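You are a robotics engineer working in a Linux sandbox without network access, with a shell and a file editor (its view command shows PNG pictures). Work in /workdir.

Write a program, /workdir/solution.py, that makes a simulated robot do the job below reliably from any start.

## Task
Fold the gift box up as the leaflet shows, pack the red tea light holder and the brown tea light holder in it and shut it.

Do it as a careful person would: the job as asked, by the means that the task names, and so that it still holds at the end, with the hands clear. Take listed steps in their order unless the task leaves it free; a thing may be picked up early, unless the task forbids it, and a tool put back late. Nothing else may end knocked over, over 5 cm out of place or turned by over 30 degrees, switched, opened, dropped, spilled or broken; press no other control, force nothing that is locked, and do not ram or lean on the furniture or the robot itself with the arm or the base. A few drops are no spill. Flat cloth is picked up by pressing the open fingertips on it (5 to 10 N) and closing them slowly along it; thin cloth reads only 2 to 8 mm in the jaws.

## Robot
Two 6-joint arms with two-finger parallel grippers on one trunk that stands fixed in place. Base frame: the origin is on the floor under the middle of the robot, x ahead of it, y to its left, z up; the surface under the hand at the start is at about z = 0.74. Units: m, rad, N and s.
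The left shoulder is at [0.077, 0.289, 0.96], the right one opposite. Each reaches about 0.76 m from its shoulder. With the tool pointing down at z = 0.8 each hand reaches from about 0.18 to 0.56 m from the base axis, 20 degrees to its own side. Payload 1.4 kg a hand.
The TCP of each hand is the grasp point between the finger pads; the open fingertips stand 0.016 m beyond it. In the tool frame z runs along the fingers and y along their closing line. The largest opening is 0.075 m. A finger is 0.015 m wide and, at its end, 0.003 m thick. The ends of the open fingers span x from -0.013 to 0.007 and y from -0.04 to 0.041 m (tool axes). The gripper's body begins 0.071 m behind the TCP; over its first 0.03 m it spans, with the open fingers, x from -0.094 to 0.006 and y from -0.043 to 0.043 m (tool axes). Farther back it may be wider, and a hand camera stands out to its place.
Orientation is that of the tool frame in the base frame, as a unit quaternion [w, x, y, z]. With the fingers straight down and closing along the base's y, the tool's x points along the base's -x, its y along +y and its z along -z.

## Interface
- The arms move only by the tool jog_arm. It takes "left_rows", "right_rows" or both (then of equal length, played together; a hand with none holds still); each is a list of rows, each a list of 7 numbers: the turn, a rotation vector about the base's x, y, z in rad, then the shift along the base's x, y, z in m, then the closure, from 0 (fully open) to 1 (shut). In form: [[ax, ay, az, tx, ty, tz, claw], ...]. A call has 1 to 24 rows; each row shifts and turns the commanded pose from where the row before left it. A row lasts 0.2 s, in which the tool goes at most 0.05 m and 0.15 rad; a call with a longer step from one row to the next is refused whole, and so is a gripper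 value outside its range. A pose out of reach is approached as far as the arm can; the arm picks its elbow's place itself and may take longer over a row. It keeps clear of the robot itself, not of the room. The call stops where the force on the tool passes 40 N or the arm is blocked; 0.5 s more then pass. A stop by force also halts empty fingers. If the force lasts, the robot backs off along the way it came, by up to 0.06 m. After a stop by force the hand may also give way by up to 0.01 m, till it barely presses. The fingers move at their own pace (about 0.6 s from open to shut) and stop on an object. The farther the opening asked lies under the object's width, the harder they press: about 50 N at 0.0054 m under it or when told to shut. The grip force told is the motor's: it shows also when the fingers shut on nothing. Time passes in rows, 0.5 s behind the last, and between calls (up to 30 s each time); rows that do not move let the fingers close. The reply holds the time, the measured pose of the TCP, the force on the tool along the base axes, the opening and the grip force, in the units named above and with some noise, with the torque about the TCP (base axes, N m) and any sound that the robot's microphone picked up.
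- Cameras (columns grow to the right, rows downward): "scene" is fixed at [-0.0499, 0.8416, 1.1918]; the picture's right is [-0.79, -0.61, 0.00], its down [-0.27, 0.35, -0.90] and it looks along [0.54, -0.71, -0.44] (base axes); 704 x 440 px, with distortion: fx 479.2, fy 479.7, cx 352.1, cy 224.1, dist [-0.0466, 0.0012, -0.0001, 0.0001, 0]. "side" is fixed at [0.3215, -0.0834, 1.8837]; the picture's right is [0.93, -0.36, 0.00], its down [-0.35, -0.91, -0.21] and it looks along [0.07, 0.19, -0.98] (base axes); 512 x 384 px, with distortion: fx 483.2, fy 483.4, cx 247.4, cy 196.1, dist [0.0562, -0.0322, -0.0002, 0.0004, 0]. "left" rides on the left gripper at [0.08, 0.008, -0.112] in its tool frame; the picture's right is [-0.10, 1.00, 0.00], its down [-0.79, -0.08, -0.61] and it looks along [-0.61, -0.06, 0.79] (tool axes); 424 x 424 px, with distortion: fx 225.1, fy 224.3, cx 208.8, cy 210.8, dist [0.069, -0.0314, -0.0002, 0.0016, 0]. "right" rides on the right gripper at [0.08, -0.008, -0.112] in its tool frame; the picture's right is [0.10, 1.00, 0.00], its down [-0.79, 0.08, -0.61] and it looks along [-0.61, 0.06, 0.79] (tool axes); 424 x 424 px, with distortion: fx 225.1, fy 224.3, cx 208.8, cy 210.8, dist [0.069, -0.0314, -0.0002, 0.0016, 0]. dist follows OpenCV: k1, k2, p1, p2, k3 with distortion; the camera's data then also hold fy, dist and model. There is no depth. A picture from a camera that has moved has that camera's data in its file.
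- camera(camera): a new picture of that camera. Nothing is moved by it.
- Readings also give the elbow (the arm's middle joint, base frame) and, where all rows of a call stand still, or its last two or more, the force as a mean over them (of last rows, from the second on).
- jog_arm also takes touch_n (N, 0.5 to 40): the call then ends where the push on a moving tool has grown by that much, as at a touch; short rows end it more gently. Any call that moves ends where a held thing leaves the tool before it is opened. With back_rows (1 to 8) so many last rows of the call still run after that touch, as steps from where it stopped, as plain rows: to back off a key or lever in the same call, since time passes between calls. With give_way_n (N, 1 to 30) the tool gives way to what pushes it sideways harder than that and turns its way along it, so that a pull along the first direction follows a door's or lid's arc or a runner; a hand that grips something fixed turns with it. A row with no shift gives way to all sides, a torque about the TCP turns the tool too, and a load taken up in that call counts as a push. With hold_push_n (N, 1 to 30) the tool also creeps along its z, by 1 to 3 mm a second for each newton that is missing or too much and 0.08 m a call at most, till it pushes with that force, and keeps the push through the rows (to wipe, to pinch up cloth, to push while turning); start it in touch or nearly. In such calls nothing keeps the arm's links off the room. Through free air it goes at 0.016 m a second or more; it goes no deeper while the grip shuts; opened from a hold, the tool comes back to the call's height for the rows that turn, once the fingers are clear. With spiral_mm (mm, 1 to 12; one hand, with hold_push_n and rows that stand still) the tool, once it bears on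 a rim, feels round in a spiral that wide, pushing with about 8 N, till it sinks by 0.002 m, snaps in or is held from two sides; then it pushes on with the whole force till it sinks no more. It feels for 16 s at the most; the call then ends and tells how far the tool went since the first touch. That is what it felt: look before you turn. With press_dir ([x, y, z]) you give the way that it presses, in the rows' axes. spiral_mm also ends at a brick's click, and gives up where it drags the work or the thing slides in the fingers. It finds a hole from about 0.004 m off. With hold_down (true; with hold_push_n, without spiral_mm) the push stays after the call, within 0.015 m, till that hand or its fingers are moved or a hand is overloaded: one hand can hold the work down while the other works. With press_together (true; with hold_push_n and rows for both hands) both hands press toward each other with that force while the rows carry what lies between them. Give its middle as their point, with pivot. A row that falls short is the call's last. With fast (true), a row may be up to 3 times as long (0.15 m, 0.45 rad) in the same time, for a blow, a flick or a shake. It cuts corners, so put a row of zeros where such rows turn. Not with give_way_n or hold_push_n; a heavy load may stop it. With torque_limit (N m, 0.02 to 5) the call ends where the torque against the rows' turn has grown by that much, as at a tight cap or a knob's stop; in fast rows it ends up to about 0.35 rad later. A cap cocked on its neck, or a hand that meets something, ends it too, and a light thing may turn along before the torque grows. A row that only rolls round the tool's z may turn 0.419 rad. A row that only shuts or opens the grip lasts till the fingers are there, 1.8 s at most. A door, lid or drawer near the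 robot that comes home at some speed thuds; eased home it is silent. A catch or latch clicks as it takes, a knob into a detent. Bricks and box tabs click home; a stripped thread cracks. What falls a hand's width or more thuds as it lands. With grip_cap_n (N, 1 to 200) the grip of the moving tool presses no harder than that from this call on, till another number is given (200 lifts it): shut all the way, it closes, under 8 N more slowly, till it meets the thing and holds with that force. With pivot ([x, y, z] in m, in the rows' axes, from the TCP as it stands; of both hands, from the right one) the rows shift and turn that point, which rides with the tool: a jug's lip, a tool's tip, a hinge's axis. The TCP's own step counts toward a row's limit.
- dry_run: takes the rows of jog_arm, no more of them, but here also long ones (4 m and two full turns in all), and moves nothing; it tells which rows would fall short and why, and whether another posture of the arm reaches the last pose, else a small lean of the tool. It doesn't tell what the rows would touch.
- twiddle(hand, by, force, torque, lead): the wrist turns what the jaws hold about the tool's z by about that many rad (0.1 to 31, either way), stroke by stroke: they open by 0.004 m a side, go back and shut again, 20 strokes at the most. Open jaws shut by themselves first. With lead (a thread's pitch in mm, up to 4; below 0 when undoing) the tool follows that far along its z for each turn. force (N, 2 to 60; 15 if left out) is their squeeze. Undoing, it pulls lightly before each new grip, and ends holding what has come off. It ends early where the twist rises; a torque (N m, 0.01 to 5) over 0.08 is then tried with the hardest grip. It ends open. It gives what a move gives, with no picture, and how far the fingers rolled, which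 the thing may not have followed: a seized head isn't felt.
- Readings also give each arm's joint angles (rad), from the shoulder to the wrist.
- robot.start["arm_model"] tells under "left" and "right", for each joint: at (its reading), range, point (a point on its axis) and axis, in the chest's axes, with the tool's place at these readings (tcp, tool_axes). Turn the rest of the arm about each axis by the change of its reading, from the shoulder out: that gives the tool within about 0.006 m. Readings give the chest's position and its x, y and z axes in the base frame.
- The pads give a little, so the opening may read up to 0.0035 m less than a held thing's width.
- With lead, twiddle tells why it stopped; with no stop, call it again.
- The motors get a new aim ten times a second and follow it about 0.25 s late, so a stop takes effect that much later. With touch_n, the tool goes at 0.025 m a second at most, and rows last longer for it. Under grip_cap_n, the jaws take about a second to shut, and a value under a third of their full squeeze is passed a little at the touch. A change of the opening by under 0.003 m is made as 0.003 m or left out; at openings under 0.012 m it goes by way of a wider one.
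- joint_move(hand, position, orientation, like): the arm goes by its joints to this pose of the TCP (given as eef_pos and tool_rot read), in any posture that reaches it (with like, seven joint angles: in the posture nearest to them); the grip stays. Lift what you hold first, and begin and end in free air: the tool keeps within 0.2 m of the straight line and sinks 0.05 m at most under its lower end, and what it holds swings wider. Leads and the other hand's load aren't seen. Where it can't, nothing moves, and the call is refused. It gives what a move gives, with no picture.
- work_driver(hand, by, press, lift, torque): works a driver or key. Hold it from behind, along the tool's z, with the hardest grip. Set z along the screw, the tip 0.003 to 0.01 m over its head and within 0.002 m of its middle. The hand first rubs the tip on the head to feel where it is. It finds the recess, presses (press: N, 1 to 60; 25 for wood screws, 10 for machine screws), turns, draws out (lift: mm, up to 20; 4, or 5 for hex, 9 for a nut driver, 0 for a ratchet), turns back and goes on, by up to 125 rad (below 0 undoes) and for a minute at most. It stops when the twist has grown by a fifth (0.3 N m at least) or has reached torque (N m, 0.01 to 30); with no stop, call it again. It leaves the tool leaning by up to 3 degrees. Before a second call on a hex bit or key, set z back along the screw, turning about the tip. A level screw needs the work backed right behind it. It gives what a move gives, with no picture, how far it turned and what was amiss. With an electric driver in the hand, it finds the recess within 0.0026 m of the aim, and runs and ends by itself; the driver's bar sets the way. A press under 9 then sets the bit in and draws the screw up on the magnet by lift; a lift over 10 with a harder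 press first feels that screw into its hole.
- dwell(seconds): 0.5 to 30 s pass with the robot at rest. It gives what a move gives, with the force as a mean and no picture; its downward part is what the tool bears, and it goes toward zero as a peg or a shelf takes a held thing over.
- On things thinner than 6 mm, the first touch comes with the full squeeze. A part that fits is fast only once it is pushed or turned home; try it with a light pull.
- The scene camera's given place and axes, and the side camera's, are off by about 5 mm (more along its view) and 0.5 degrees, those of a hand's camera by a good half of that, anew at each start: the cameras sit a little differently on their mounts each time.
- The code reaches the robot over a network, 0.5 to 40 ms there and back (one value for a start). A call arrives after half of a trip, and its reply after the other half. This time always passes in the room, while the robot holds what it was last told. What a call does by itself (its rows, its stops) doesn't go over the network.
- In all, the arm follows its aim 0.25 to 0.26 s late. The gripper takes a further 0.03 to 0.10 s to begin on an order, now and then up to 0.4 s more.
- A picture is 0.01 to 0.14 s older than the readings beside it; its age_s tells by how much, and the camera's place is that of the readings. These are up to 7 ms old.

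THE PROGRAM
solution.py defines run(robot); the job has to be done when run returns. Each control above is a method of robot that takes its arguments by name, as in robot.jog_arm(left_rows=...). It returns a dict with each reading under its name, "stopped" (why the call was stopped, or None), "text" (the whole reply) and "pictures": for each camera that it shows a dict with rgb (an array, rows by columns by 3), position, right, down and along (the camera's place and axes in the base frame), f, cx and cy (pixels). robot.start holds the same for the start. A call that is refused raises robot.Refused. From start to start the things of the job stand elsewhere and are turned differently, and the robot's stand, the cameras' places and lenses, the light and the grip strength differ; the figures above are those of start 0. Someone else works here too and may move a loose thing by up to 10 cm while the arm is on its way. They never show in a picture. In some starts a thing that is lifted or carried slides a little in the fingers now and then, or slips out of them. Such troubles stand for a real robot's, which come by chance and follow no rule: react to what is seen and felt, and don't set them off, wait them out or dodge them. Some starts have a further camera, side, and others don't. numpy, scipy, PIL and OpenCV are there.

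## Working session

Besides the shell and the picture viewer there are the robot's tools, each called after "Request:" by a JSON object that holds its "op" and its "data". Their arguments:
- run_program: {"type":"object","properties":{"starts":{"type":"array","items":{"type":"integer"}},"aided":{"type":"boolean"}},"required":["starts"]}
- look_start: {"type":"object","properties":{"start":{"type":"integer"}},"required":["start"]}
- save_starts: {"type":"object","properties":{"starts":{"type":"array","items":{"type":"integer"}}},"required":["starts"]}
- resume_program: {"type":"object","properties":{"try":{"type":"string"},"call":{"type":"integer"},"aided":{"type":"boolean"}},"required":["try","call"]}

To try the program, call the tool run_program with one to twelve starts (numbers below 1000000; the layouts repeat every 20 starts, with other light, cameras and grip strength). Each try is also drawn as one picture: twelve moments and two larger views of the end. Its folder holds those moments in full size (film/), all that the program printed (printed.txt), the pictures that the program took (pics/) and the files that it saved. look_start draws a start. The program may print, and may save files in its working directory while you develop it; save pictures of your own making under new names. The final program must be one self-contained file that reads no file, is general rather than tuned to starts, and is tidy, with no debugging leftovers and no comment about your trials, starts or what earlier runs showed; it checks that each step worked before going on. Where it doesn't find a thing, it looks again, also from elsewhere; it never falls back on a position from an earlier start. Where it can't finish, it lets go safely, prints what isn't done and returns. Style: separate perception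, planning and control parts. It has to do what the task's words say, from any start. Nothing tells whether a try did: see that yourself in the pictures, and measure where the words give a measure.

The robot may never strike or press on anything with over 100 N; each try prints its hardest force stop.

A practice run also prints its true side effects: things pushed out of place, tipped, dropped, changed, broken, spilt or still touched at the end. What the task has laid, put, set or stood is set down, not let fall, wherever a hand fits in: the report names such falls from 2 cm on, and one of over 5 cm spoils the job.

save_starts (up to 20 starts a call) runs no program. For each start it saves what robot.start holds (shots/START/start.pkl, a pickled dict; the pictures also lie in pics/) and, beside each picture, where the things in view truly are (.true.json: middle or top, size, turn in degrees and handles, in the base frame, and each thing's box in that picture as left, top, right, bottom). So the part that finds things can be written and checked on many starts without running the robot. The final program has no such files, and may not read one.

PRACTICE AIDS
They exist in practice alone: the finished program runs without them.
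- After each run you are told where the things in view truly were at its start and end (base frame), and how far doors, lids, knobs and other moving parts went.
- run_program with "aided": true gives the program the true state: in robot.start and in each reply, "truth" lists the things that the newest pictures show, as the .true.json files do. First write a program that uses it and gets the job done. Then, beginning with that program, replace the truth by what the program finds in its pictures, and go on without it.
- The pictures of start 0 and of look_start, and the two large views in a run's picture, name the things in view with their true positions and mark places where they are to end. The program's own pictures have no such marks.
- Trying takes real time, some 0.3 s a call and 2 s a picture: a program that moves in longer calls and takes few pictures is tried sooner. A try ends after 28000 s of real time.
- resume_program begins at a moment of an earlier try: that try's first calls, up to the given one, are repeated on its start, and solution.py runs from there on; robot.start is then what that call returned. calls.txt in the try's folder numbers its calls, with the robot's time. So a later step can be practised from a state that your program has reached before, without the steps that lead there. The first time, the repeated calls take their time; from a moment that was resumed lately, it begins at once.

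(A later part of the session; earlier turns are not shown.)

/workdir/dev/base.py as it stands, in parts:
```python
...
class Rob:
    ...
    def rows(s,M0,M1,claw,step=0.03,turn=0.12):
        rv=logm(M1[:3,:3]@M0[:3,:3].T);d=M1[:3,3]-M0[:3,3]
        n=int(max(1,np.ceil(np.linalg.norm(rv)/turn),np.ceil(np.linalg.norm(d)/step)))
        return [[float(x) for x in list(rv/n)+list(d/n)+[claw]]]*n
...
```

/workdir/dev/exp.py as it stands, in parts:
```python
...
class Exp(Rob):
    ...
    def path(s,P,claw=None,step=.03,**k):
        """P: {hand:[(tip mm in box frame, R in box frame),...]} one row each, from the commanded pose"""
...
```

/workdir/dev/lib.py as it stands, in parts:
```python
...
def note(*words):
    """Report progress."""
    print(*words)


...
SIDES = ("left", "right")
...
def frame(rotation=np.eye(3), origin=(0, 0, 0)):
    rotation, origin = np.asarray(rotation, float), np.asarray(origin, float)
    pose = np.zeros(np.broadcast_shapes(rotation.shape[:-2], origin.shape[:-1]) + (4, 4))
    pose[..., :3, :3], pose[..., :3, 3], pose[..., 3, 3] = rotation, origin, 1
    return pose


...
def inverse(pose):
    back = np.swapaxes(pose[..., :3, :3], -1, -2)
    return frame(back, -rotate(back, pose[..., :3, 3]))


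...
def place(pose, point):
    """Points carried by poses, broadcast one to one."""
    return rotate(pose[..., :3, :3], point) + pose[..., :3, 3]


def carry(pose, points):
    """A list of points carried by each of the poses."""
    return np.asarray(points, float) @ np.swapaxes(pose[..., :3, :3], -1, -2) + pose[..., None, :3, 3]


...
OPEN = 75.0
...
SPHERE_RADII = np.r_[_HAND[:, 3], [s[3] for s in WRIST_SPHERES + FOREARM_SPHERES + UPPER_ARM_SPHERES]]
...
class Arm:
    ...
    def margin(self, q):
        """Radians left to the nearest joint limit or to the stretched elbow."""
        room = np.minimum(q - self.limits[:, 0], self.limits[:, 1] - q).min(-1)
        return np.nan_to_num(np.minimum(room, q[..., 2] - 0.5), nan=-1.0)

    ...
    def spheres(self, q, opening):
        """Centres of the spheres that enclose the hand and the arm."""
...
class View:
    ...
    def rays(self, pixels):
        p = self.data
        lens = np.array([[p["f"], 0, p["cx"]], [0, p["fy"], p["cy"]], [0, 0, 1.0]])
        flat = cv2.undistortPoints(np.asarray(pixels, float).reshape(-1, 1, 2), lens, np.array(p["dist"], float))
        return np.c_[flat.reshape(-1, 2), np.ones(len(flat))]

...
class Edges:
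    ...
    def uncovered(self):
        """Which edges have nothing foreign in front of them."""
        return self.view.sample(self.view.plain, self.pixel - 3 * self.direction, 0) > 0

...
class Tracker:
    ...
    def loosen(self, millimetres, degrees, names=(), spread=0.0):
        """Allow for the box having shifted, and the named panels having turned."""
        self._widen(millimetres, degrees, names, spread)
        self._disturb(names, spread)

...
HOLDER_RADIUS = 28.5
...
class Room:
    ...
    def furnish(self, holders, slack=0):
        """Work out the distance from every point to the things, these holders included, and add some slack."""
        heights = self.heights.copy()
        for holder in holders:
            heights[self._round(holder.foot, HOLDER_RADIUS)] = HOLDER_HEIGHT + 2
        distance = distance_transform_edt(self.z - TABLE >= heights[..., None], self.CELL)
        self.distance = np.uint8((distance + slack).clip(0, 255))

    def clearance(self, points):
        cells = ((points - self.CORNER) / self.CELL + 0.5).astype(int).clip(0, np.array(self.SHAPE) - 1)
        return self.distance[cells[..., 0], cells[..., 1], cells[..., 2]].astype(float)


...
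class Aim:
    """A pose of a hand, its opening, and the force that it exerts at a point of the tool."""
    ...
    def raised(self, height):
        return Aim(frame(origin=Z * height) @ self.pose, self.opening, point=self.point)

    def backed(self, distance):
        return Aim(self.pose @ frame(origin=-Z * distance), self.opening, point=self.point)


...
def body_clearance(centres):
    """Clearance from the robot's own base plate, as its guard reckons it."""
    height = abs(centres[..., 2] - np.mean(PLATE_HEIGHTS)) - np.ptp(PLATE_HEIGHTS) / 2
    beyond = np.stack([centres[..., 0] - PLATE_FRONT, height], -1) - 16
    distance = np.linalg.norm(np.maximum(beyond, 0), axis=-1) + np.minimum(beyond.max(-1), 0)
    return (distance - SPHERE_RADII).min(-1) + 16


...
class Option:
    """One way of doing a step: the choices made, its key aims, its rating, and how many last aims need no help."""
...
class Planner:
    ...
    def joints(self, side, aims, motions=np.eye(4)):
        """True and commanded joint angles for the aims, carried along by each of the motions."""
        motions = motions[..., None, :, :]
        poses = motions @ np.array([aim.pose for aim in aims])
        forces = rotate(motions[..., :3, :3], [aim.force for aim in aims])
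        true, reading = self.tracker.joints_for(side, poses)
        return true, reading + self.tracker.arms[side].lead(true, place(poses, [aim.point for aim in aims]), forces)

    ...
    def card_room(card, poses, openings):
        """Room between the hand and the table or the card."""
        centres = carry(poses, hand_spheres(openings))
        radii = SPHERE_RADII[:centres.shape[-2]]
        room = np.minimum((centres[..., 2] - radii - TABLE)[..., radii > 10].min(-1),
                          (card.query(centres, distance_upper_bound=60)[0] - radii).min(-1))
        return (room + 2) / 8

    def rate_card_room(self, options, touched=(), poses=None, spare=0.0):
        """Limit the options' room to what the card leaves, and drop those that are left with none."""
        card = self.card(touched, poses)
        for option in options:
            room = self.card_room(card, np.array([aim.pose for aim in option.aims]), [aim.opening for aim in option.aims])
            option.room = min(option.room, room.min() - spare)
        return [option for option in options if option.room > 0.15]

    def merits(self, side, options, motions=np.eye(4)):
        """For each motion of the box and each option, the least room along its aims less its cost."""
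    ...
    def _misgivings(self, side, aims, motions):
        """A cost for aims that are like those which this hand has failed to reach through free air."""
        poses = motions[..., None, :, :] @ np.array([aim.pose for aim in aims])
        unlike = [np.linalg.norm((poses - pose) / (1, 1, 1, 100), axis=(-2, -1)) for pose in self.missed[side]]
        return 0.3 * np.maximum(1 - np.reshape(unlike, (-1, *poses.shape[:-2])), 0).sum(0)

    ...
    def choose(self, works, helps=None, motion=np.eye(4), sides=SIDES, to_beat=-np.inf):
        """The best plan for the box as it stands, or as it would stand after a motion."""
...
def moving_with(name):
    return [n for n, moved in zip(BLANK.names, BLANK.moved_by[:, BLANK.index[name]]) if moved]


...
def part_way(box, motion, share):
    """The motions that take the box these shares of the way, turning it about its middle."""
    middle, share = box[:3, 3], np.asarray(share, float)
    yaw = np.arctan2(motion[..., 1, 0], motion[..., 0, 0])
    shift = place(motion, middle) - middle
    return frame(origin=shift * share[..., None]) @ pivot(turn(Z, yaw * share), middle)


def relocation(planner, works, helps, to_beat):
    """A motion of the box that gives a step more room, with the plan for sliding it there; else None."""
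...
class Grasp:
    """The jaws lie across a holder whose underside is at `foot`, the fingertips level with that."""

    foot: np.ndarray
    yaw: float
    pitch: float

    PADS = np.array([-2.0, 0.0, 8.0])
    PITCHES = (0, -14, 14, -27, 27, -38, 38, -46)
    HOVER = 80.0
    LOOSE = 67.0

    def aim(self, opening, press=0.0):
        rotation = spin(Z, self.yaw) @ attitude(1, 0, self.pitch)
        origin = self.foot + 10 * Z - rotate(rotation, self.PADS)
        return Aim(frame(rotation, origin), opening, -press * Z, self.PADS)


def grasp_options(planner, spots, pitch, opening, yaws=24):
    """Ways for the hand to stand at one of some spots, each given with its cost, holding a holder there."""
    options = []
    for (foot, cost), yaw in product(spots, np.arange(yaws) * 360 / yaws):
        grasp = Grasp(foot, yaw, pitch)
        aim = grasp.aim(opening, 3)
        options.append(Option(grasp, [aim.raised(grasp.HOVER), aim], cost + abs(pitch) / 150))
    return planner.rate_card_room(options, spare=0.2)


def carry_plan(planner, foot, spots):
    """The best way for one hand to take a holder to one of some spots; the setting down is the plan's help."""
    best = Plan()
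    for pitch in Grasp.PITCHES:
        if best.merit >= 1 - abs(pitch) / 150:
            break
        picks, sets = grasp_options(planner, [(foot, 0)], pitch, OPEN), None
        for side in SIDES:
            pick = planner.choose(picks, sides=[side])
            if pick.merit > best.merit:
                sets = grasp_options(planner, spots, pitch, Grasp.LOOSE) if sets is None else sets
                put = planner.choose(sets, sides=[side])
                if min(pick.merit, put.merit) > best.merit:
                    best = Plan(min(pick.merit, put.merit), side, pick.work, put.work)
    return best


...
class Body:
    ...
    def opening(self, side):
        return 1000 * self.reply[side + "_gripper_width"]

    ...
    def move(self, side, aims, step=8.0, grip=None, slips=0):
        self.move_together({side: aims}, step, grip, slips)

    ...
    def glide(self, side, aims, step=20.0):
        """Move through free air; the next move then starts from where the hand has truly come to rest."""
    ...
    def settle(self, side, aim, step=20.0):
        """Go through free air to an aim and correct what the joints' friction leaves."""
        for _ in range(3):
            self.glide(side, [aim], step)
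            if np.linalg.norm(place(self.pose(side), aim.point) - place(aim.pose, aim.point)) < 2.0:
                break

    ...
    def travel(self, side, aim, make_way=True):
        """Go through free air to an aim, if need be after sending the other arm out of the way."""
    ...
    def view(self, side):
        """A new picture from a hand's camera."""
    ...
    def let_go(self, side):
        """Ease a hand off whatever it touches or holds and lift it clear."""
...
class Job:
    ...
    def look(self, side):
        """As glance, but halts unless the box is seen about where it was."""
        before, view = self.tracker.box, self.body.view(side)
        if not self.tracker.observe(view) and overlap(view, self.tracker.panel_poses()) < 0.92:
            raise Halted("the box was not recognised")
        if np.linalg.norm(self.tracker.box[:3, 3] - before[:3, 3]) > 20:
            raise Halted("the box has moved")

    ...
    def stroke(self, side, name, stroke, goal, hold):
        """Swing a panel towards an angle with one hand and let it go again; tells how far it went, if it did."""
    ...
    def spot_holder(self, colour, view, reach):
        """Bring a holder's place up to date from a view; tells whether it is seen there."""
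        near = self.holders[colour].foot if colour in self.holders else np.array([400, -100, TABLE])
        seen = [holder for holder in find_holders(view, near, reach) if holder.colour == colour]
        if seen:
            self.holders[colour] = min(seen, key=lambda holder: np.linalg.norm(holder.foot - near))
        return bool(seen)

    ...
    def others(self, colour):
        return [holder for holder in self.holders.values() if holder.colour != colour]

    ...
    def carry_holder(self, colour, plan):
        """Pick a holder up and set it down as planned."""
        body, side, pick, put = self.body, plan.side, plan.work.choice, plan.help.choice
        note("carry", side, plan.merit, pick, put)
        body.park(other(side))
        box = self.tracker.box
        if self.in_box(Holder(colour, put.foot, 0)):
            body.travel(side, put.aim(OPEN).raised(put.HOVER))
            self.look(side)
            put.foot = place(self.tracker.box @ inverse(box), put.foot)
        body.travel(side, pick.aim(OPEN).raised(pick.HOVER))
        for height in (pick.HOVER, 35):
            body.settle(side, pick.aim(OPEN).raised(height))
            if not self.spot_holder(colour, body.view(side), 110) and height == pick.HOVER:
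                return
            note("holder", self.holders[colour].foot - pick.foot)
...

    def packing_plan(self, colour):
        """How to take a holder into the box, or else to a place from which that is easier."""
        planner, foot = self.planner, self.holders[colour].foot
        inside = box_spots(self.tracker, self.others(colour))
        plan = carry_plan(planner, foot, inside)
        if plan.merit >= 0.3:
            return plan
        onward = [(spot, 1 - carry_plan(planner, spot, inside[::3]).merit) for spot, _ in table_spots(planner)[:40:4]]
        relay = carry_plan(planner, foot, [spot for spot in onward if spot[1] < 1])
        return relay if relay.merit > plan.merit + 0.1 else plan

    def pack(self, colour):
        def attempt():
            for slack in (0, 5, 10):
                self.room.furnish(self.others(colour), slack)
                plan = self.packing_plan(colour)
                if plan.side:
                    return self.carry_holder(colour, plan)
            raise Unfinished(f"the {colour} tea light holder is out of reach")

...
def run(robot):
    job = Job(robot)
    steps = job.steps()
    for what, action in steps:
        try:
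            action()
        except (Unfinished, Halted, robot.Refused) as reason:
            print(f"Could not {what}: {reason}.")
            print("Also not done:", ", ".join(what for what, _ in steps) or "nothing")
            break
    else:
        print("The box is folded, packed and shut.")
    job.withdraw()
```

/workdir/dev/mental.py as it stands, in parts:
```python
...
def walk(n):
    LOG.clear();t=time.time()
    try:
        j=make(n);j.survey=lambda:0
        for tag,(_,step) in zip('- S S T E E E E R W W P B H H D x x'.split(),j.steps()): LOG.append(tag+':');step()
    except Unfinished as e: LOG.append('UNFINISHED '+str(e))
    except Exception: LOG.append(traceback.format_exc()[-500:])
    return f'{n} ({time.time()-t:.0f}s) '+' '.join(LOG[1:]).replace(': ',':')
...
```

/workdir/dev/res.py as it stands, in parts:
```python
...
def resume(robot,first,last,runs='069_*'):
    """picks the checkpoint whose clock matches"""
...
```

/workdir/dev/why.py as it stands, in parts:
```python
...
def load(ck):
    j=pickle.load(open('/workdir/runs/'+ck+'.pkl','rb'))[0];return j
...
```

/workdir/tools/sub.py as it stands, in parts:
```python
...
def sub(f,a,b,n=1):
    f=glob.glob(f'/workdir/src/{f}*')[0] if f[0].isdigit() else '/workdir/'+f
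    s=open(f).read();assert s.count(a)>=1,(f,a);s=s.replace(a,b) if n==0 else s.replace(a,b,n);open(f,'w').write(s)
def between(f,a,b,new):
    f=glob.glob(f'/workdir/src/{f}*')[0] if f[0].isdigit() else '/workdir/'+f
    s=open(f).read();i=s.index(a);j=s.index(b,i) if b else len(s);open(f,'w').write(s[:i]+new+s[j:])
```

```bash
cd /workdir; grep -h -o -E "(HALT).{0,110}" runs/09[5-9]_*/out.txt | grep "robot's body" | wc -l;  for r in runs/09[5-9]_*; do n=$(grep -c -E "HALT.*robot's body" $r/out.txt 2>/dev/null); [ "$n" != "0" ] && echo $r $n; done; grep -h -E "HALT.*robot's body" runs/09[5-9]_*/out.txt | cut -c1-170
```

```text
48
runs/095_start41 6
runs/095_start45 1
runs/095_start49 1
runs/095_start74 4
runs/096_start62 3
runs/096_start69 6
runs/096_start75 2
runs/097_start81 1
runs/097_start86 1
runs/097_start87 1
runs/097_start91 1
runs/097_start95 3
runs/099_start112 1
runs/099_start61 3
runs/099_start67 12
runs/099_start79 1
runs/099_start80 1
282 HALT row 9 (row 9: the arm would meet the robot's body; short by 0.007 m and 0.07 rad) | l [-59.2  84.8 155.6] F[ 0  0 -3] f5 w75 g0 | RB-18 R89 LB-12 L88 RF83 T7? LF
284 HALT row 5 (row 5: the arm would meet the robot's body; short by 0.004 m and 0.017 rad) | l [-54.8  82.3 158.2] F[ 0  0 -3] f1 w75 g0 | RB-18 R89 LB-12 L88 RF83 T7? L
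286 HALT row 6 (row 6: the arm would meet the robot's body; short by 0.003 m and 0.017 rad) | l [-45.8  78.4 160.2] F[ 0  0 -3] f4 w75 g0 | RB-18 R89 LB-12 L88 RF83 T7? L
617 HALT row 13 (row 13: the arm would meet the robot's body; short by 0.003 m and 0.087 rad) | l [-110.7  187.2  110.7] F[ 0 -1 -3] f3 w75 g0 | RB83 R90? LB82 RW95 L90 F
619 HALT row 4 (row 4: the arm would meet the robot's body; short by 0.004 m and 0.087 rad) | l [-98.3 185.7 119. ] F[ 0  0 -1] f2 w75 g0 | RB83 R90? LB82 RW95 L90 F89? R
621 HALT row 6 (row 6: the arm would meet the robot's body; short by 0.005 m and 0.07 rad) | l [-83.6 183.4 127.6] F[ 0 -2 -4] f4 w75 g0 | RB83 R90? LB82 RW95 L90 F89? RF
604 HALT row 18 (row 18: the arm would meet the robot's body; short by 0.002 m and 0.087 rad) | l [-114.6  183.3  118.5] F[ 2 -2 -6] f3 w75 g0 | RW96 LF90? RB83 I90? T90?
789 HALT row 11 (row 11: the arm would meet the robot's body; short by 0.008 m and 0.14 rad) | l [-91.5 164.6 131.5] F[ 0 -1 -3] f1 w75 g0 | L89 LB83 R90 RB83 F89? LF90 L
393 HALT row 10 (row 10: the arm would meet the robot's body; short by 0.004 m and 0.087 rad) | l [-86.1  84.6 134.2] F[ 1 -1 -5] f2 w75 g0 | LF83 L86 I4? T9? LB83 RF83 R
395 HALT row 8 (row 8: the arm would meet the robot's body; short by 0.003 m and 0.017 rad) | l [-81.8  84.4 142.5] F[ 2 -1 -5] f2 w75 g0 | LF83 L86 I4? T9? LB83 RF83 R89
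397 HALT row 9 (row 9: the arm would meet the robot's body; short by 0.004 m and 0.017 rad) | l [-80.   84.4 142.5] F[0 0 0] f1 w75 g0 | LF83 L86 I4? T9? LB83 RF83 R89 RB
398 HALT row 6 (row 6: the arm would meet the robot's body; short by 0.006 m and 0.0 rad) | l [-80.7  86.1 145.3] F[-1  1  3] f3 w75 g0 | LF83 L86 I4? T9? LB83 RF83 R89 R
160 HALT row 16 (row 16: the arm would meet the robot's body; short by 0.003 m and 0.087 rad) | l [-127.2   32.4  108.3] F[ 1 -1 -3] f3 w75 g0 | R87 RB-10 L20 RF-13?
162 HALT row 5 (row 5: the arm would meet the robot's body; short by 0.003 m and 0.052 rad) | l [-114.6   34.6  117.4] F[ 1 -1 -3] f2 w75 g0 | R87 RB-10 L20 RF-13
164 HALT row 7 (row 7: the arm would meet the robot's body; short by 0.004 m and 0.035 rad) | l [-101.5   36.8  127.4] F[ 1 -2 -4] f1 w75 g0 | R87 RB-10 L20 RF-13
138 HALT row 14 (row 14: the arm would meet the robot's body; short by 0.003 m and 0.087 rad) | l [-125.2   33.1  107.7] F[ 0  0 -2] f2 w75 g0 | L21 RB-11 R87 RF-13?
140 HALT row 5 (row 5: the arm would meet the robot's body; short by 0.003 m and 0.07 rad) | l [-112.7   35.2  116.9] F[ 1 -1 -4] f2 w75 g0 | L21 RB-11 R87 RF-13?
142 HALT row 7 (row 7: the arm would meet the robot's body; short by 0.005 m and 0.052 rad) | l [-103.    38.5  127.5] F[ 1 -1 -3] f1 w75 g0 | L21 RB-11 R87 RF-13?
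354 HALT row 9 (row 9: the arm would meet the robot's body; short by 0.005 m and 0.087 rad) | l [-85.6  84.9 130.5] F[ 1 -1 -5] f1 w75 g0 | LB83 L87 RB-11 R88 LF82 T6? I1
633 HALT row 11 (row 11: the arm would meet the robot's body; short by 0.006 m and 0.105 rad) | l [-91.1 160.9 134.7] F[ 0  0 -3] f5 w75 g0 | LB82 L90 RB83 R90 LW26 F89? 
669 HALT row 10 (row 10: the arm would meet the robot's body; short by 0.005 m and 0.052 rad) | l [-90.4  94.7 130.9] F[ 1  2 -4] f1 w75 g0 | LB82 L90 RB83 R90 LW94 F89 L
547 HALT row 5 (row 5: the arm would meet the robot's body; short by 0.005 m and 0.017 rad) | l [-60.5 215.    3. ] F[  1   2 -21] f20 w75 g0 | I89? T90? LF90? F89? L89 L
551 HALT row 11 (row 11: the arm would meet the robot's body; short by 0.006 m and 0.122 rad) | l [-109.   177.3  121.6] F[ 1 -1 -4] f5 w75 g0 | I89? T90? LF90 F89? L89 L
589 HALT row 5 (row 5: the arm would meet the robot's body; short by 0.004 m and 0.017 rad) | l [-58.6 214.    3.7] F[  0  -1 -19] f22 w74 g0 | I85? T94? LF90? RB83 R90? 
33 HALT row 13 (row 13: the arm would meet the robot's body; short by 0.005 m and 0.122 rad) | l [-111.2   41.   120.3] F[ 1 -1 -3] f1 w75 g0 | 
250 HALT row 1 (row 1: the arm would meet the robot's body; short by 0.014 m and 0.0 rad) | r [ -85.  -291.7   87.2] F[0 0 0] f1 w75 g0 | RB-22? R90? RF-22? [(250, 'right
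735 HALT row 17 (row 17: the arm would meet the robot's body; short by 0.005 m and 0.122 rad) | l [-104.1  189.9  120.2] F[ 1 -3 -4] f4 w74 g0 | LB82 L91 LW28 LF90 F89? R
509 HALT row 16 (row 16: the arm would meet the robot's body; short by 0.003 m and 0.087 rad) | l [-112.   192.1  109.2] F[ 0 -1 -4] f6 w75 g0 | L89 LB83 LF90? F89? LW29 
511 HALT row 8 (row 8: the arm would meet the robot's body; short by 0.002 m and 0.052 rad) | l [-107.   183.4  120.8] F[ 0  0 -2] f1 w75 g0 | L89 LB83 LF90 F89? LW29 T92
515 HALT row 2 (row 2: the arm would meet the robot's body; short by 0.003 m and 0.07 rad) | l [-109.8  182.7  125.1] F[-1  0  2] f3 w75 g0 | L89 LB83 LF90 F89? LW29 T92?
625 HALT row 9 (row 9: the arm would meet the robot's body; short by 0.005 m and 0.035 rad) | l [-158.8  343.9  138.6] F[ 1 -1 -3] f3 w26 g0 | LB83 L90 I85 LW92 T94 RB83 
325 HALT row 9 (row 9: the arm would meet the robot's body; short by 0.006 m and 0.07 rad) | l [-59.2  83.4 157.4] F[ 0  0 -6] f7 w75 g0 | R88 RB-14 RF83 L87 LB-11 T9? LF
327 HALT row 6 (row 6: the arm would meet the robot's body; short by 0.004 m and 0.035 rad) | l [-55.3  80.9 160. ] F[ 0  0 -6] f2 w75 g0 | R88 RB-14 RF83 L87 LB-11 T9? L
329 HALT row 7 (row 7: the arm would meet the robot's body; short by 0.007 m and 0.017 rad) | l [-49.1  77.  161.4] F[ 0  0 -4] f2 w75 g0 | R88 RB-14 RF83 L87 LB-11 T9? L
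809 HALT row 6 (row 6: the arm would meet the robot's body; short by 0.008 m and 0.105 rad) | l [-96.5  84.9 124. ] F[ 0  0 -1] f4 w33 g0 | I87 T92 F89 LF90 RF90? R89 RB8
1019 HALT row 1 (row 1: the arm would meet the robot's body; short by 0.008 m and 0.017 rad) | r [-159.  -494.2   91.9] F[0 0 1] f1 w75 g0 | I87? T92? F89? LF90? RF90? R9
1032 HALT row 2 (row 2: the arm would meet the robot's body; short by 0.011 m and 0.0 rad) | r [-167.  -491.4   97.7] F[-2 -1 -6] f3 w75 g0 | I87? T92? F89? LF90? RF90? R
1034 HALT row 12 (row 12: the arm would meet the robot's body; short by 0.004 m and 0.0 rad) | r [-168.5 -492.6   80. ] F[0 0 1] f2 w75 g0 | I87? T92? F89? LF90? RF90? R9
1036 HALT row 12 (row 12: the arm would meet the robot's body; short by 0.004 m and 0.0 rad) | r [-168.4 -491.2   83.2] F[-1 -1 -2] f4 w75 g0 | I87? T92? F89? LF90? RF90?
1050 HALT row 1 (row 1: the arm would meet the robot's body; short by 0.004 m and 0.0 rad) | r [-159.8 -495.5   86.3] F[0 0 1] f1 w75 g0 | I87? T92? F89? LF90? RF90? R90?
1063 HALT row 2 (row 2: the arm would meet the robot's body; short by 0.01 m and 0.0 rad) | r [-167.5 -486.1   93.6] F[-2 -1 -4] f3 w75 g0 | I87? T92? F89? LF90? RF90? R9
1065 HALT row 12 (row 12: the arm would meet the robot's body; short by 0.004 m and 0.0 rad) | r [-168.3 -498.4   81.1] F[0 0 1] f5 w75 g0 | I87? T92? F89? LF90? RF90? R9
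1068 HALT row 1 (row 1: the arm would meet the robot's body; short by 0.006 m and 0.0 rad) | r [-162.  -493.1   88.7] F[0 0 0] f2 w75 g0 | I87? T92? F89? LF90? RF90? R90?
1081 HALT row 2 (row 2: the arm would meet the robot's body; short by 0.017 m and 0.0 rad) | r [-167.  -490.1   92.2] F[1 1 5] f3 w75 g0 | I87? T92? F89? LF90? RF90? R90?
1085 HALT row 1 (row 1: the arm would meet the robot's body; short by 0.003 m and 0.0 rad) | r [-162.5 -495.5   89.6] F[0 0 0] f1 w75 g0 | I87? T92? F89? LF90? RF90? R90?
1099 HALT row 1 (row 1: the arm would meet the robot's body; short by 0.004 m and 0.0 rad) | r [-161.1 -494.5   87.6] F[1 0 1] f2 w75 g0 | I87? T92? F89? LF90? RF90? R90?
635 HALT row 11 (row 11: the arm would meet the robot's body; short by 0.002 m and 0.07 rad) | l [-114.9  182.6  122.2] F[ 2 -1 -4] f1 w75 g0 | L89 LF90? LB82 F89? T89? I
548 HALT row 10 (row 10: the arm would meet the robot's body; short by 0.003 m and 0.087 rad) | l [-114.2  184.   118.6] F[ 2 -1 -4] f1 w75 g0 | L89 LB82 R89 F89? RB83 T8
```

```bash
cd /workdir; cat > /tmp/c67.py <<'EOF'
import sys; sys.path.insert(0,'/workdir/dev')
from harness import *
job,n,tr=pickle.load(open('/workdir/runs/099_start67/ck1107.pkl','rb'))
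pl=job.planner; pl.missed={s:[] for s in SIDES}
print(job.holders, pl.room.front)
foot=job.holders['brown'].foot
pl.room.furnish(job.others('brown'))
for pitch in Grasp.PITCHES+(46,):
    opts=grasp_options(pl,[(foot,0)],pitch,OPEN)
    side='right';arm=pl.tracker.arms[side]
    out=[]
    for o in opts:
        true,cmd=pl.joints(side,o.aims)
        m=(np.minimum(arm.margin(cmd),arm.margin(true))-0.03)/0.12
        if m.min()<=0: continue
        g=body_clearance(arm.spheres(cmd,np.full(2,OPEN)))
        t=(pl.room.clearance(arm.spheres(true,np.full(2,OPEN)))-SPHERE_RADII).min(-1)
        if g.min()>-5: out.append(f'{o.choice.yaw:.0f}: j{m.min():.1f} g{g.round()} t{t.round()} r{o.room:.1f}')
    print(pitch,len(opts),' | '.join(out))
EOF
export OMP_NUM_THREADS=1 OPENBLAS_NUM_THREADS=1; python3 /tmp/c67.py
```

```text
{'brown': Holder(colour='brown', foot=array([ 168.1, -433.3,  740. ]), clarity=np.float32(0.89596426)), 'red': Holder(colour='red', foot=array([284.9,  70.3, 743. ]), clarity=np.float32(1.0))} 125.0
0 24 90: j3.1 g[2. 1.] t[8. 8.] r1.0
-14 24 
14 24 75: j5.1 g[1. 6.] t[20. 16.] r1.0 | 90: j4.7 g[11. 17.] t[13. -2.] r1.0 | 105: j4.1 g[1. 5.] t[  5. -14.] r1.0
-27 24 
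27 24 75: j3.9 g[ 4. 18.] t[20.  9.] r1.0 | 90: j4.4 g[13. 21.] t[ 13. -26.] r1.0 | 105: j4.9 g[ 5. 19.] t[  5. -18.] r1.0 | 120: j4.5 g[-3.  5.] t[  1. -14.] r1.0
-38 24 
38 0 
-46 24 
46 0 
```

```bash
cd /workdir; cat tools/sub.py; cat tools/build.py; cat dev/whole.py; cat dev/res.py; sed -n 80,120p dev/harness.py; sed -n 296,400p src/70_job.py
```

```text
import glob
def sub(f,a,b,n=1):
    f=glob.glob(f'/workdir/src/{f}*')[0] if f[0].isdigit() else '/workdir/'+f
    s=open(f).read();assert s.count(a)>=1,(f,a);s=s.replace(a,b) if n==0 else s.replace(a,b,n);open(f,'w').write(s)
def between(f,a,b,new):
    f=glob.glob(f'/workdir/src/{f}*')[0] if f[0].isdigit() else '/workdir/'+f
    s=open(f).read();i=s.index(a);j=s.index(b,i) if b else len(s);open(f,'w').write(s[:i]+new+s[j:])
"""build.py [final]: concatenates src/*.py -> dev/lib.py ; with 'final' also -> solution.py without the dev notes"""
import glob,sys,ast
s=''.join(open(f).read() for f in sorted(glob.glob('/workdir/src/*.py')))
open('/workdir/dev/lib.py','w').write(s)
if len(sys.argv)>1 and sys.argv[1]=='final':
    drop=set()
    for n in ast.walk(ast.parse(s)):
        if isinstance(n,ast.Expr) and isinstance(n.value,ast.Call) and getattr(n.value.func,'id','') in('note','both'):
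            drop|=set(range(n.lineno-1,n.end_lineno))
    f=''.join(l for i,l in enumerate(s.splitlines(True)) if i not in drop).replace('except Halted as hitch:','except Halted:')
    ast.parse(f);open('/workdir/solution.py','w').write(f);print(len(f.splitlines()),'lines')
import sys;sys.path.insert(0,'/workdir/dev')
from harness import *
@guarded
def run(robot):
    H.cheat=False
    drive(robot)
import sys,glob;sys.path.insert(0,'/workdir/dev')
from harness import *
def resume(robot,first,last,runs='069_*'):
    """picks the checkpoint whose clock matches"""
    t=robot.start['clock']
    for f in glob.glob(f'/workdir/runs/{runs}/out.txt'):
        for l in open(f):
            w=l.split()
            if '=== MARK' in l and abs(float(w[5])-t)<1.01:
                ck=f.split('/')[3]+f'/ck{w[0]}.pkl'
                j=pickle.load(open('/workdir/runs/'+ck,'rb'))[0]
                if np.allclose(j.body.reply['left_eef_pos'],robot.start['left_eef_pos'],atol=.003): return drive(robot,ck,first,last) if first else begin(robot,ck)
    raise ValueError('no checkpoint')
TAGS='survey S1 S2 T E1 E2 E3 E4 R W1 W2 P B H1 H2 D'.split()+['x']*9
def drive(robot,ck=None,first=None,last=None):
    j=ck if isinstance(ck,Job) else begin(robot,ck);on=first is None
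    try:
        for tag,(_,step) in zip(TAGS,j.steps()):
            on=on or tag==first
            if not on: continue
            step();mark(tag)
            if tag==last: break
    except (Unfinished,Halted) as e: p('UNFINISHED',e);mark('fail')
    snap()
    return j
        site, start = twist.site(tracker, twist.name), tracker.angle(twist.name)
        rest = rest_angle(twist.limit, hold)
        body.settle(side, twist.aim(site, start, 34).raised(25))
        body.settle(side, twist.aim(site, start, 34), 8)
        body.move(side, [twist.aim(site, start, 0)] * 7, grip=15)
        note("grip")
        self.check_grip(side)
        turning = [twist.aim(site, angle, 0) for angle in np.linspace(start, twist.limit, 16)]
        tracker.expect_angle(twist.name, start + 10, 25)
        body.move(side, turning[:6], 12)
        note("begun")
        self.check_grip(side)
        tracker.expect_angle(twist.name, (start + rest) / 2, 25)
        body.move(side, turning[6:], 12)
        note("turned", twist.limit)
        body.wait(hold)
        body.move(side, [twist.aim(site, angle, 0) for angle in np.linspace(twist.limit, rest, 6)[1:]], 12)
        tracker.expect_angle(twist.name, rest, 8)
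        tracker.loosen(1, 0.5, [BLANK.panels[twist.name].parent], 2)
        free = twist.aim(site, rest, 26)
        body.glide(side, [free, free, free, free.raised(50)], 12)

    def fold_ear(self, name):
        """Crease an ear until it rests almost square; a back ear that stood out would block the back wall."""
        tracker, goal = self.tracker, 140.0
        low, hold = (80, 25) if "back" in name else (78, 15)
        wanted = rest_angle(goal, hold)
        spots = [(x, y, abs(y) / 1200) for x in (-50, 0, 50) for y in (-105, -45, 45, 105, 180)]

        def attempt():
            nonlocal goal
            plan = self.arrange(lambda: (twist_options(self.planner, name, goal), pin_options(self.planner, spots, 9)))
            twist = plan.work.choice
            self.take_up(plan)
            self.twist(plan.side, twist, hold * (twist.limit == goal))
            self.unpin(other(plan.side))
            self.review(name)
            if twist.limit == goal:
                goal += np.clip((wanted - tracker.angle(name)) / 0.7, 0, 12)

        def done():
            return self.measure(name) >= low

        self.persist(done, attempt, 6)

    def crease_top(self, side, fold):
        """Lift the front wall by the inner wall, clamp that together with the wall top and turn both over."""
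        body, tracker, site = self.body, self.tracker, self.site("front wall")
        wall, bend = tracker.angle("front wall"), self.bend("wall top")
        clear, touching = fold.approach(site, wall, bend)
        body.settle(side, clear.backed(30))
        body.settle(side, clear, 8)
        note("start")
        for _ in range(2):
            body.servo({side: touching}, 4, 5)
        note("under")
        tracker.expect_angle("front wall", 22, 8)
        tracker.loosen(3, 1, ["wall top", "inner wall"], 6)
        for angle in np.linspace(wall, 55 if wall < 10 else fold.PINCH, 6)[1:]:
            body.servo({side: fold.lifting(site, angle, bend + 10)}, 11, 5)
        note("lifted")
        body.wait(8)
        roll = fold.clamping_roll(bend)
        for depth in (-36, -22, -8, 2, 2, 2):
            body.servo({side: fold.clamping(site, fold.PINCH, roll, 24, depth)}, 6)
            note("in", depth)
        body.move(side, [fold.clamping(site, fold.PINCH, roll, 0)] * 7, grip=50)
        note("clamped")
        self.check_grip(side)
        self.unpin(other(side))
        body.park(other(side))
        self.guesses = [FRONT_CREASED, {}]
        tracker.loosen(6, 2, ["wall top"], 20)
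        body.move(side, fold.creasing(site, bend), 12, slips=2)
        note("turned")
        body.wait(30)
        free = fold.clamping(site, 20, 0, 30, -2)
        body.move(side, [fold.clamping(site, 20, 0, 0, -2)], 12)
        note("back")
        body.glide(side, [free, free, free, free.backed(70)], 12)

    def roll_over(self, side, fold):
        """Hold the front wall up and fold the inner wall down behind the ears until its tabs click home."""
        body, tracker = self.body, self.tracker
        site, start = self.site("front wall"), tracker.angle("front wall")
        first = fold.raising(site, start, back_off=10)
        body.settle(side, first.backed(45))
        body.settle(side, first, 8)
        note("start")
        tracker.expect_angle("front wall", 45, 15)
        tracker.loosen(3, 1, ["wall top", "inner wall"], 8)
        for angle in [*np.linspace(start, 93, 7)[1:], 93]:
            body.servo({side: fold.raising(site, angle)}, 10, 4)
            note("raised", angle)
        for aim in fold.folding(site):
            body.servo({side: aim}, 11, 4, grip=12)
            note("fold")
        if place(inverse(site) @ body.pose(side), fingertip(fold.flip, body.opening(side)))[2] > 35:
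            raise Halted("the jaws have not come down over the front wall")
        for roll in (6, 6, 8, 8, 8):
            body.move(side, [fold.squeezing(site, 0, 0, 2)] * 8, grip=60, slips=3)
            middle = place(inverse(site) @ body.pose(side), fingertip(0, 0.0))[0]
            note("squeezed")
            body.move(side, [fold.squeezing(site, part * roll, 0, 12) for part in (0, 0.5, 0.5, 1, 1, 1)], slips=3)
            note("rocked")
```

```bash
cd /workdir; cp -r src src_099; PYTHONPATH=tools python3 - <<'EOF'
from sub import *
sub('50','''    yaw: float
    pitch: float

    PADS = np.array([-2.0, 0.0, 8.0])''','''    yaw: float
    pitch: float
    slanted: bool

    PADS = np.array([-2.0, 0.0, 8.0])''')
sub('50','''        return Aim(frame(rotation, origin), opening, -press * Z, self.PADS)


def grasp_options(planner, spots, pitch, opening, yaws=24):
    """Ways for the hand to stand at one of some spots, each given with its cost, holding a holder there."""
    options = []
    for (foot, cost), yaw in product(spots, np.arange(yaws) * 360 / yaws):
        grasp = Grasp(foot, yaw, pitch)
        aim = grasp.aim(opening, 3)
        options.append(Option(grasp, [aim.raised(grasp.HOVER), aim], cost + abs(pitch) / 150))
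''','''        return Aim(frame(rotation, origin), opening, -press * Z, self.PADS)

    def above(self, opening, height=HOVER):
        """An aim on the way to the holder, which comes straight down or else slants along the fingers."""
        aim = self.aim(opening)
        return aim.backed(height / np.cos(np.radians(self.pitch))) if self.slanted else aim.raised(height)


def grasp_options(planner, spots, pitch, opening, slants=(False,)):
    """Ways for the hand to stand at one of some spots, each given with its cost, holding a holder there."""
    options = []
    for (foot, cost), yaw, slanted in product(spots, range(0, 360, 15), slants):
        grasp = Grasp(foot, yaw, pitch, slanted)
        options.append(Option(grasp, [grasp.above(opening), grasp.aim(opening, 3)], cost + abs(pitch) / 150))
''')
sub('50','picks, sets = grasp_options(planner, [(foot, 0)], pitch, OPEN), None','picks, sets = grasp_options(planner, [(foot, 0)], pitch, OPEN, (False, True)), None')
between('70','''            body.travel(side, put.aim(OPEN).raised(put.HOVER))''','''    def packing_plan''','''            body.travel(side, put.above(OPEN))
            self.look(side)
            put.foot = place(self.tracker.box @ inverse(box), put.foot)
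        body.travel(side, pick.above(OPEN))
        for height, leeway in ((pick.HOVER, 30), (35, 10)):
            body.settle(side, pick.above(OPEN, height))
            if not self.spot_holder(colour, body.view(side), 110) and height == pick.HOVER:
                return
            note("holder", self.holders[colour].foot - pick.foot)
            if np.linalg.norm(self.holders[colour].foot - pick.foot) > leeway:
                return body.glide(side, [pick.above(OPEN)])
            pick.foot = self.holders[colour].foot
        body.settle(side, pick.above(OPEN, 25))
        body.move(side, [pick.aim(OPEN, 3)], 6)
        note("down")
        body.move(side, [pick.aim(40, 1)] * 6, grip=30)
        note("gripped")
        if not 2 * HOLDER_RADIUS - 6 < body.opening(side) < 2 * HOLDER_RADIUS + 3:
            return body.let_go(side)
        body.glide(side, [pick.above(40)], 15)
        body.travel(side, put.above(40), make_way=False)
        body.settle(side, put.above(40, 60))
        body.settle(side, put.above(40, 12), 12)
        body.move(side, [put.aim(40, 4)], 5)
        note("set")
        self.holders[colour].foot = put.foot
        body.glide(side, [put.aim(put.LOOSE, 2)] * 3 + [put.above(put.LOOSE)], 12)

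''')
sub('70','''            for slack in (0, 5, 10):
                self.room.furnish(self.others(colour), slack)
                plan = self.packing_plan(colour)
                if plan.side:
                    return self.carry_holder(colour, plan)
''','''            for slack, enough in ((0, -0.3), (5, -0.3), (10, -np.inf)):
                self.room.furnish(self.others(colour), slack)
                plan = self.packing_plan(colour)
                if plan.merit > enough:
                    return self.carry_holder(colour, plan)
''')
EOF
python3 tools/build.py; grep -h -E "^[0-9]+ holder" runs/09[5-9]_*/out.txt | python3 -c "
import sys,re,numpy as np
L=[np.array(re.search(r'\[(.*?)\]',l).group(1).split(),float) for l in sys.stdin]
print(np.sort([round(float(np.linalg.norm(v))) for v in L])[::-1][:40],len(L))"
for r in runs/09[5-9]_*; do grep -E "^[0-9]+ (holder|carry)" $r/out.txt | awk '{ if ($2=="carry") k=0; else {k++; if (k==2) print $0}}' | cut -d'|' -f1; done | python3 -c "
import sys,re,numpy as np
L=[np.array(re.search(r'\[(.*?)\]',l).group(1).split(),float) for l in sys.stdin]
print(np.sort([round(float(np.linalg.norm(v)),1) for v in L])[::-1][:20],len(L))"
```

```text
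[97 56 52 22 14 13 11 10  9  9  9  9  9  9  9  9  9  9  8  8  8  8  7  7
  7  7  6  6  6  6  6  6  6  6  6  6  6  6  5  5] 255
[97.2 55.8 51.6 21.7  8.8  6.   5.6  4.9  4.8  4.6  4.6  4.3  4.3  4.3
  4.2  4.   3.9  3.5  3.5  3.3] 121
```

```bash
cd /workdir; cat > solution.py <<'EOF'
import sys;sys.path.insert(0,'/workdir/dev')
from res import *
@guarded
def run(robot):
    resume(robot,'H2','D','099_*')
EOF
cat >> /tmp/c67.py <<'EOF'
p=job.packing_plan('brown');print(p.merit,p.side,p.work.choice,p.help.choice)
EOF
export OMP_NUM_THREADS=1 OPENBLAS_NUM_THREADS=1; python3 /tmp/c67.py | tail -1
```

```text
0.42 right Grasp(foot=array([ 168.1, -433.3,  740. ]), yaw=75, pitch=27, slanted=True) Grasp(foot=array([345., -95., 740.]), yaw=60, pitch=27, slanted=False)
```

Request:
{"op": "resume_program", "data": {"try": "099_start67", "call": 1107, "aided": true}}

```text
start 67: the program ran to its end; ended at 3076 s after 96 calls; force stops 0; side effects: none; picture: runs/100_start67/film.png
truly, at the start (base frame, m): gift box middle [0.27, 0.169, 0.741], turned 1.0 degrees; tea light holder middle [0.193, -0.068, 0.749], turned -67.0 degrees; gift box inside top [0.27, 0.171, 0.743], turned 1.0 degrees; tea light holder middle [0.313, -0.106, 0.749], turned 39.0 degrees; gift box inner wall middle [0.272, 0.009, 0.741], turned to 0.0 degrees (shut 90.0, open 0.0); gift box wall top middle [0.271, 0.036, 0.741], turned to -0.0 degrees (shut 90.0, open 0.0); gift box front wall middle [0.271, 0.063, 0.741], turned to -0.0 degrees (shut 90.0, open 0.0); gift box left front ear middle [0.16, 0.06, 0.741], turned to -0.0 degrees (shut 90.0, open 0.0); gift box right front ear middle [0.381, 0.063, 0.741], turned to -0.0 degrees (shut 90.0, open 0.0);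 gift box right side middle [0.38, 0.17, 0.741], turned to 0.0 degrees (shut 90.0, open 0.0); gift box back wall middle [0.269, 0.275, 0.741], turned to -0.0 degrees (shut 90.0, open 0.0); gift box leaflet middle [0.526, 0.208, 0.887], turned -89.0 degrees; gift box right back ear middle [0.379, 0.275, 0.741], turned to 0.0 degrees (shut 90.0, open 0.0); gift box left side middle [0.159, 0.168, 0.741], turned to 0.0 degrees (shut 90.0, open 0.0); mill head middle [0.335, -0.243, 0.759], turned -90.0 degrees; maple band middle [0.225, -0.243, 0.746], turned -90.0 degrees
truly, at the end (base frame, m): gift box middle [0.346, 0.054, 0.741], turned -1.0 degrees; tea light holder middle [0.302, 0.061, 0.752], turned -23.0 degrees; gift box inside top [0.346, 0.056, 0.743], turned -1.0 degrees; tea light holder middle [0.383, 0.064, 0.752], turned -128.0 degrees; gift box lid middle [0.346, 0.061, 0.788], turned to 93.6 degrees (shut 90.0, open 0.0); gift box wall top middle [0.344, -0.024, 0.789], turned to 91.8 degrees (shut 90.0, open 0.0); gift box lid flap middle [0.344, -0.016, 0.767], turned to 86.1 degrees (shut 90.0, open 0.0); gift box inner wall middle [0.344, -0.02, 0.766], turned to 87.3 degrees (shut 90.0, open 0.0); gift box front wall middle [0.344, -0.028, 0.766], turned to 89.4 degrees (shut 90.0, open 0.0); gift box right lid wing middle [0.426, 0.057, 0.77], turned to 95.0 degrees (shut 90.0, open 0.0); gift box right front ear middle [0.401, -0.026, 0.766], turned to 89.6 degrees (shut 90.0, open 0.0); gift box right side middle [0.432, 0.052, 0.766], turned to 89.5 degrees (shut 90.0, open 0.0); gift box left front ear middle [0.286, -0.023, 0.766], turned to 89.6 degrees (shut 90.0, open 0.0); gift box left lid wing middle [0.265, 0.061, 0.77], turned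 to 93.8 degrees (shut 90.0, open 0.0); pyramid post middle [0.29, 0.592, 0.8], turned -90.0 degrees; gift box left side middle [0.259, 0.056, 0.766], turned to 89.4 degrees (shut 90.0, open 0.0)
truly, parts that move: gift box inner wall turns from 90 (shut) to 0 (open) degrees: 0 at the start, 0 to 109.1 on the way, 87.3 at the end; gift box wall top turns from 90 (shut) to 0 (open) degrees: -0 at the start, -0.1 to 116.6 on the way, 91.8 at the end; gift box front wall turns from 90 (shut) to 0 (open) degrees: -0 at the start, -0.2 to 91.1 on the way, 89.4 at the end; gift box left front ear turns from 90 (shut) to 0 (open) degrees: -0 at the start, -23.5 to 139.3 on the way, 89.6 at the end; gift box right front ear turns from 90 (shut) to 0 (open) degrees: -0 at the start, -23 to 139.9 on the way, 89.6 at the end; gift box right side turns from 90 (shut) to 0 (open) degrees: 0 at the start, 0 to 146 on the way, 89.5 at the end; gift box back wall turns from 90 (shut) to 0 (open) degrees: -0 at the start, -0.6 to 90.5 on the way, 87.5 at the end; gift box right back ear turns from 90 (shut) to 0 (open) degrees: 0 at the start, -23.4 to 147.4 on the way, 89.4 at the end
```

```bash
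cd /workdir; python3 tools/build.py final; python3 -m pyflakes solution.py 2>&1 | head; python3 - <<'EOF'
import ast,re,collections
s=open('/workdir/solution.py').read();t=ast.parse(s)
for f in ast.walk(t):
    if isinstance(f,(ast.FunctionDef,)):
        st={n.id for n in ast.walk(f) if isinstance(n,ast.Name) and isinstance(n.ctx,ast.Store)}|{a.arg for a in f.args.args}
        ld={n.id for n in ast.walk(f) if isinstance(n,ast.Name) and isinstance(n.ctx,ast.Load)}
        if st-ld-{'_','self'}: print('unused in',f.name,st-ld-{'_','self'})
names=[n.name for n in ast.walk(t) if isinstance(n,(ast.FunctionDef,ast.ClassDef))]+[x.id for n in ast.walk(t) if isinstance(n,(ast.Module,ast.ClassDef)) for b in n.body if isinstance(b,ast.Assign) for tt in b.targets for x in ast.walk(tt) if isinstance(x,ast.Name)]+[a.asname or a.name for n in t.body if isinstance(n,(ast.Import,ast.ImportFrom)) for a in n.names]
for n in set(names):
    if len(re.findall(r'\b'+n+r'\b',s))<2: print('once',n)
at=collections.Counter((n.attr,type(n.ctx).__name__) for n in ast.walk(t) if isinstance(n,ast.Attribute))
print([a for (a,c) in at if c=='Store' and (a,'Load') not in at])
print(max(len(l) for l in s.splitlines()), sum(len(l)>120 for l in s.splitlines()))
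EOF
sed -n 1,45p solution.py; grep -n -E "open\(|pickle|truth|note\(|both\(" solution.py
```

```text
2668 lines
python3.13: No module named pyflakes
once note
once on_plane
[]
137 11
"""Fold a mailer box from its flat blank, pack two tea light holders and shut it.

Lengths are in millimetres, forces in newtons and named angles in degrees; they are
converted at the robot's interface.  The file has four parts: models, perception,
planning and control, followed by the steps of the job.
"""
import re
from contextlib import suppress
from copy import deepcopy
from dataclasses import dataclass, field, replace
from functools import partial
from itertools import product

import cv2
import numpy as np
from scipy.ndimage import binary_dilation, binary_opening, distance_transform_edt, map_coordinates
from scipy.spatial import cKDTree
from scipy.spatial.transform import Rotation


class Unfinished(Exception):
    """A step could not be completed; the text says which."""


def note(*words):
    """Report progress."""
    print(*words)


# ======================================================================================
# Models: geometry, the arms and the box
# ======================================================================================

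SIDES = ("left", "right")
PLATE_FRONT, PLATE_HEIGHTS = 152.0, (800.0, 861.0)
TABLE = 740.0
X, Y, Z = np.eye(3)


def unit(v):
    return v / np.maximum(np.linalg.norm(v, axis=-1, keepdims=True), 1e-12)


def dot(a, b):
    return (a * b).sum(-1)
25:def note(*words):
```

```bash
cd /workdir; grep -n -A7 "def on_plane" src/*.py; grep -l on_plane dev/*.py; awk 'length>120 {print FILENAME":"FNR": "$0}' solution.py
```

```text
src/30_tracker.py:62:    def on_plane(self, pixels, height):
src/30_tracker.py-63-        rays = self.rays(pixels) @ self.pose[:3, :3].T
src/30_tracker.py-64-        return self.pose[:3, 3] + rays * ((height - self.pose[2, 3]) / rays[:, 2:])
src/30_tracker.py-65-
src/30_tracker.py-66-    def sample(self, image, pixels, order=1, outside=0):
src/30_tracker.py-67-        return map_coordinates(image, [pixels[..., 1], pixels[..., 0]], order=order, cval=outside)
src/30_tracker.py-68-
src/30_tracker.py-69-    def from_above(self, image, centre, height, cell, count):
dev/lib.py
solution.py:590:         odds = near * self.IF_FOUND[self.kind] + (1 - near) * self.IF_MISSING[self.kind] * (0.3 + 0.7 * self.uncovered())
solution.py:1145:             room = self.card_room(card, np.array([aim.pose for aim in option.aims]), [aim.opening for aim in option.aims])
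solution.py:1160:         costs = np.maximum.reduceat(self._misgivings(side, aims, motions), starts, -1) + [option.cost for option in options]
solution.py:1312:     return planner.rate_card_room(options, moving_with(name) + ["near front ear", "far front ear"] * (name != "wall top"))
solution.py:1512:     slides = np.array([np.minimum(planner.merits(side, pinches, motions), planner.merits(side, pinches)) for side in SIDES])
solution.py:1515:     passing = np.array([planner.room.clearance(carry(part_way(box, motions, share), edges)) for share in (0.5, 0.75, 1)])
solution.py:1860:             self.reply = self.robot.jog_arm(**{side + "_rows": rows[side][first:first + 24] for side in rows}, **options)
solution.py:2151:         move = (np.eye(4),) if planner.choose(*ways()).merit > max(to_beat, 0.5) else relocation(planner, *ways(), to_beat)
solution.py:2235:         tracker.loosen(4 + 8 * halted, 1.5 + 2 * halted, moving_with(name)[1:], 14 if angle > 110 and "side" in name else 1.5)
solution.py:2251:             reached = self.stroke(plan.side, name, plan.work.choice, *((goal, hold) if start > 48 or goal < 60 else (min(goal, 125), 3)))
solution.py:2278:         """Bend the wall top enough for a finger to get under the inner wall, yet so little that the ears pass over it."""
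```

```bash
cd /workdir; PYTHONPATH=tools python3 - <<'EOF'
from sub import *
between('30','    def on_plane','    def sample','')
between('10','def note(','# =====','')
sub('70','''        except (Unfinished, Halted, robot.Refused) as reason:
''','''        except Exception as reason:     # whatever has gone wrong, the hands still have to let go
''')
sub('70','''            reached = self.stroke(plan.side, name, plan.work.choice, *((goal, hold) if start > 48 or goal < 60 else (min(goal, 125), 3)))
''','''            bending = (goal, hold) if start > 48 or goal < 60 else (min(goal, 125), 3)
            reached = self.stroke(plan.side, name, plan.work.choice, *bending)
''')
sub('70','''        tracker.loosen(4 + 8 * halted, 1.5 + 2 * halted, moving_with(name)[1:], 14 if angle > 110 and "side" in name else 1.5)
''','''        ears_shoved = angle > 110 and "side" in name
        tracker.loosen(4 + 8 * halted, 1.5 + 2 * halted, moving_with(name)[1:], 14 if ears_shoved else 1.5)
''')
sub('70','Bend the wall top enough for a finger to get under the inner wall, yet so little that the ears pass over it.','Bend the wall top enough for a finger to get under the inner wall, yet so that the ears pass over it.')
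sub('70','''        move = (np.eye(4),) if planner.choose(*ways()).merit > max(to_beat, 0.5) else relocation(planner, *ways(), to_beat)
''','''        roomy = planner.choose(*ways()).merit > max(to_beat, 0.5)
        move = (np.eye(4),) if roomy else relocation(planner, *ways(), to_beat)
''')
sub('60','''            self.reply = self.robot.jog_arm(**{side + "_rows": rows[side][first:first + 24] for side in rows}, **options)
''','''            batch = {side + "_rows": rows[side][first:first + 24] for side in rows}
            self.reply = self.robot.jog_arm(**batch, **options)
''')
sub('50','''    passing = np.array([planner.room.clearance(carry(part_way(box, motions, share), edges)) for share in (0.5, 0.75, 1)])
''','''    passing = np.array([planner.room.clearance(carry(part_way(box, motions, share), edges))
                        for share in (0.5, 0.75, 1)])
''')
sub('50','''    slides = np.array([np.minimum(planner.merits(side, pinches, motions), planner.merits(side, pinches)) for side in SIDES])
''','''    slides = np.array([np.minimum(planner.merits(side, pinches, motions), planner.merits(side, pinches))
                       for side in SIDES])
''')
sub('50','''    return planner.rate_card_room(options, moving_with(name) + ["near front ear", "far front ear"] * (name != "wall top"))
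''','''    touched = moving_with(name) + ["near front ear", "far front ear"] * (name != "wall top")
    return planner.rate_card_room(options, touched)
''')
sub('50','''        costs = np.maximum.reduceat(self._misgivings(side, aims, motions), starts, -1) + [option.cost for option in options]
        return np.where(room > 0.15, room - costs, -np.inf)
''','''        misgivings = np.maximum.reduceat(self._misgivings(side, aims, motions), starts, -1)
        return np.where(room > 0.15, room - misgivings - [option.cost for option in options], -np.inf)
''')
sub('50','''            room = self.card_room(card, np.array([aim.pose for aim in option.aims]), [aim.opening for aim in option.aims])
''','''            places = np.array([aim.pose for aim in option.aims])
            room = self.card_room(card, places, [aim.opening for aim in option.aims])
''')
sub('30','''        odds = near * self.IF_FOUND[self.kind] + (1 - near) * self.IF_MISSING[self.kind] * (0.3 + 0.7 * self.uncovered())
''','''        missing = self.IF_MISSING[self.kind] * (0.3 + 0.7 * self.uncovered())
        odds = near * self.IF_FOUND[self.kind] + (1 - near) * missing
''')
EOF
python3 tools/build.py final; awk 'length>120' solution.py | wc -l; python3 -c "import solution"; grep -n "def rays" -B1 -A3 solution.py; grep -c "rays(" solution.py; sed -n 18,30p solution.py; cp solution.py final_a.py
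```

```text
2668 lines
0
398-
399:    def rays(self, pixels):
400-        p = self.data
401-        lens = np.array([[p["f"], 0, p["cx"]], [0, p["fy"], p["cy"]], [0, 0, 1.0]])
402-        flat = cv2.undistortPoints(np.asarray(pixels, float).reshape(-1, 1, 2), lens, np.array(p["dist"], float))
2
from scipy.spatial.transform import Rotation


class Unfinished(Exception):
    """A step could not be completed; the text says which."""


# ======================================================================================
# Models: geometry, the arms and the box
# ======================================================================================

SIDES = ("left", "right")
PLATE_FRONT, PLATE_HEIGHTS = 152.0, (800.0, 861.0)
```

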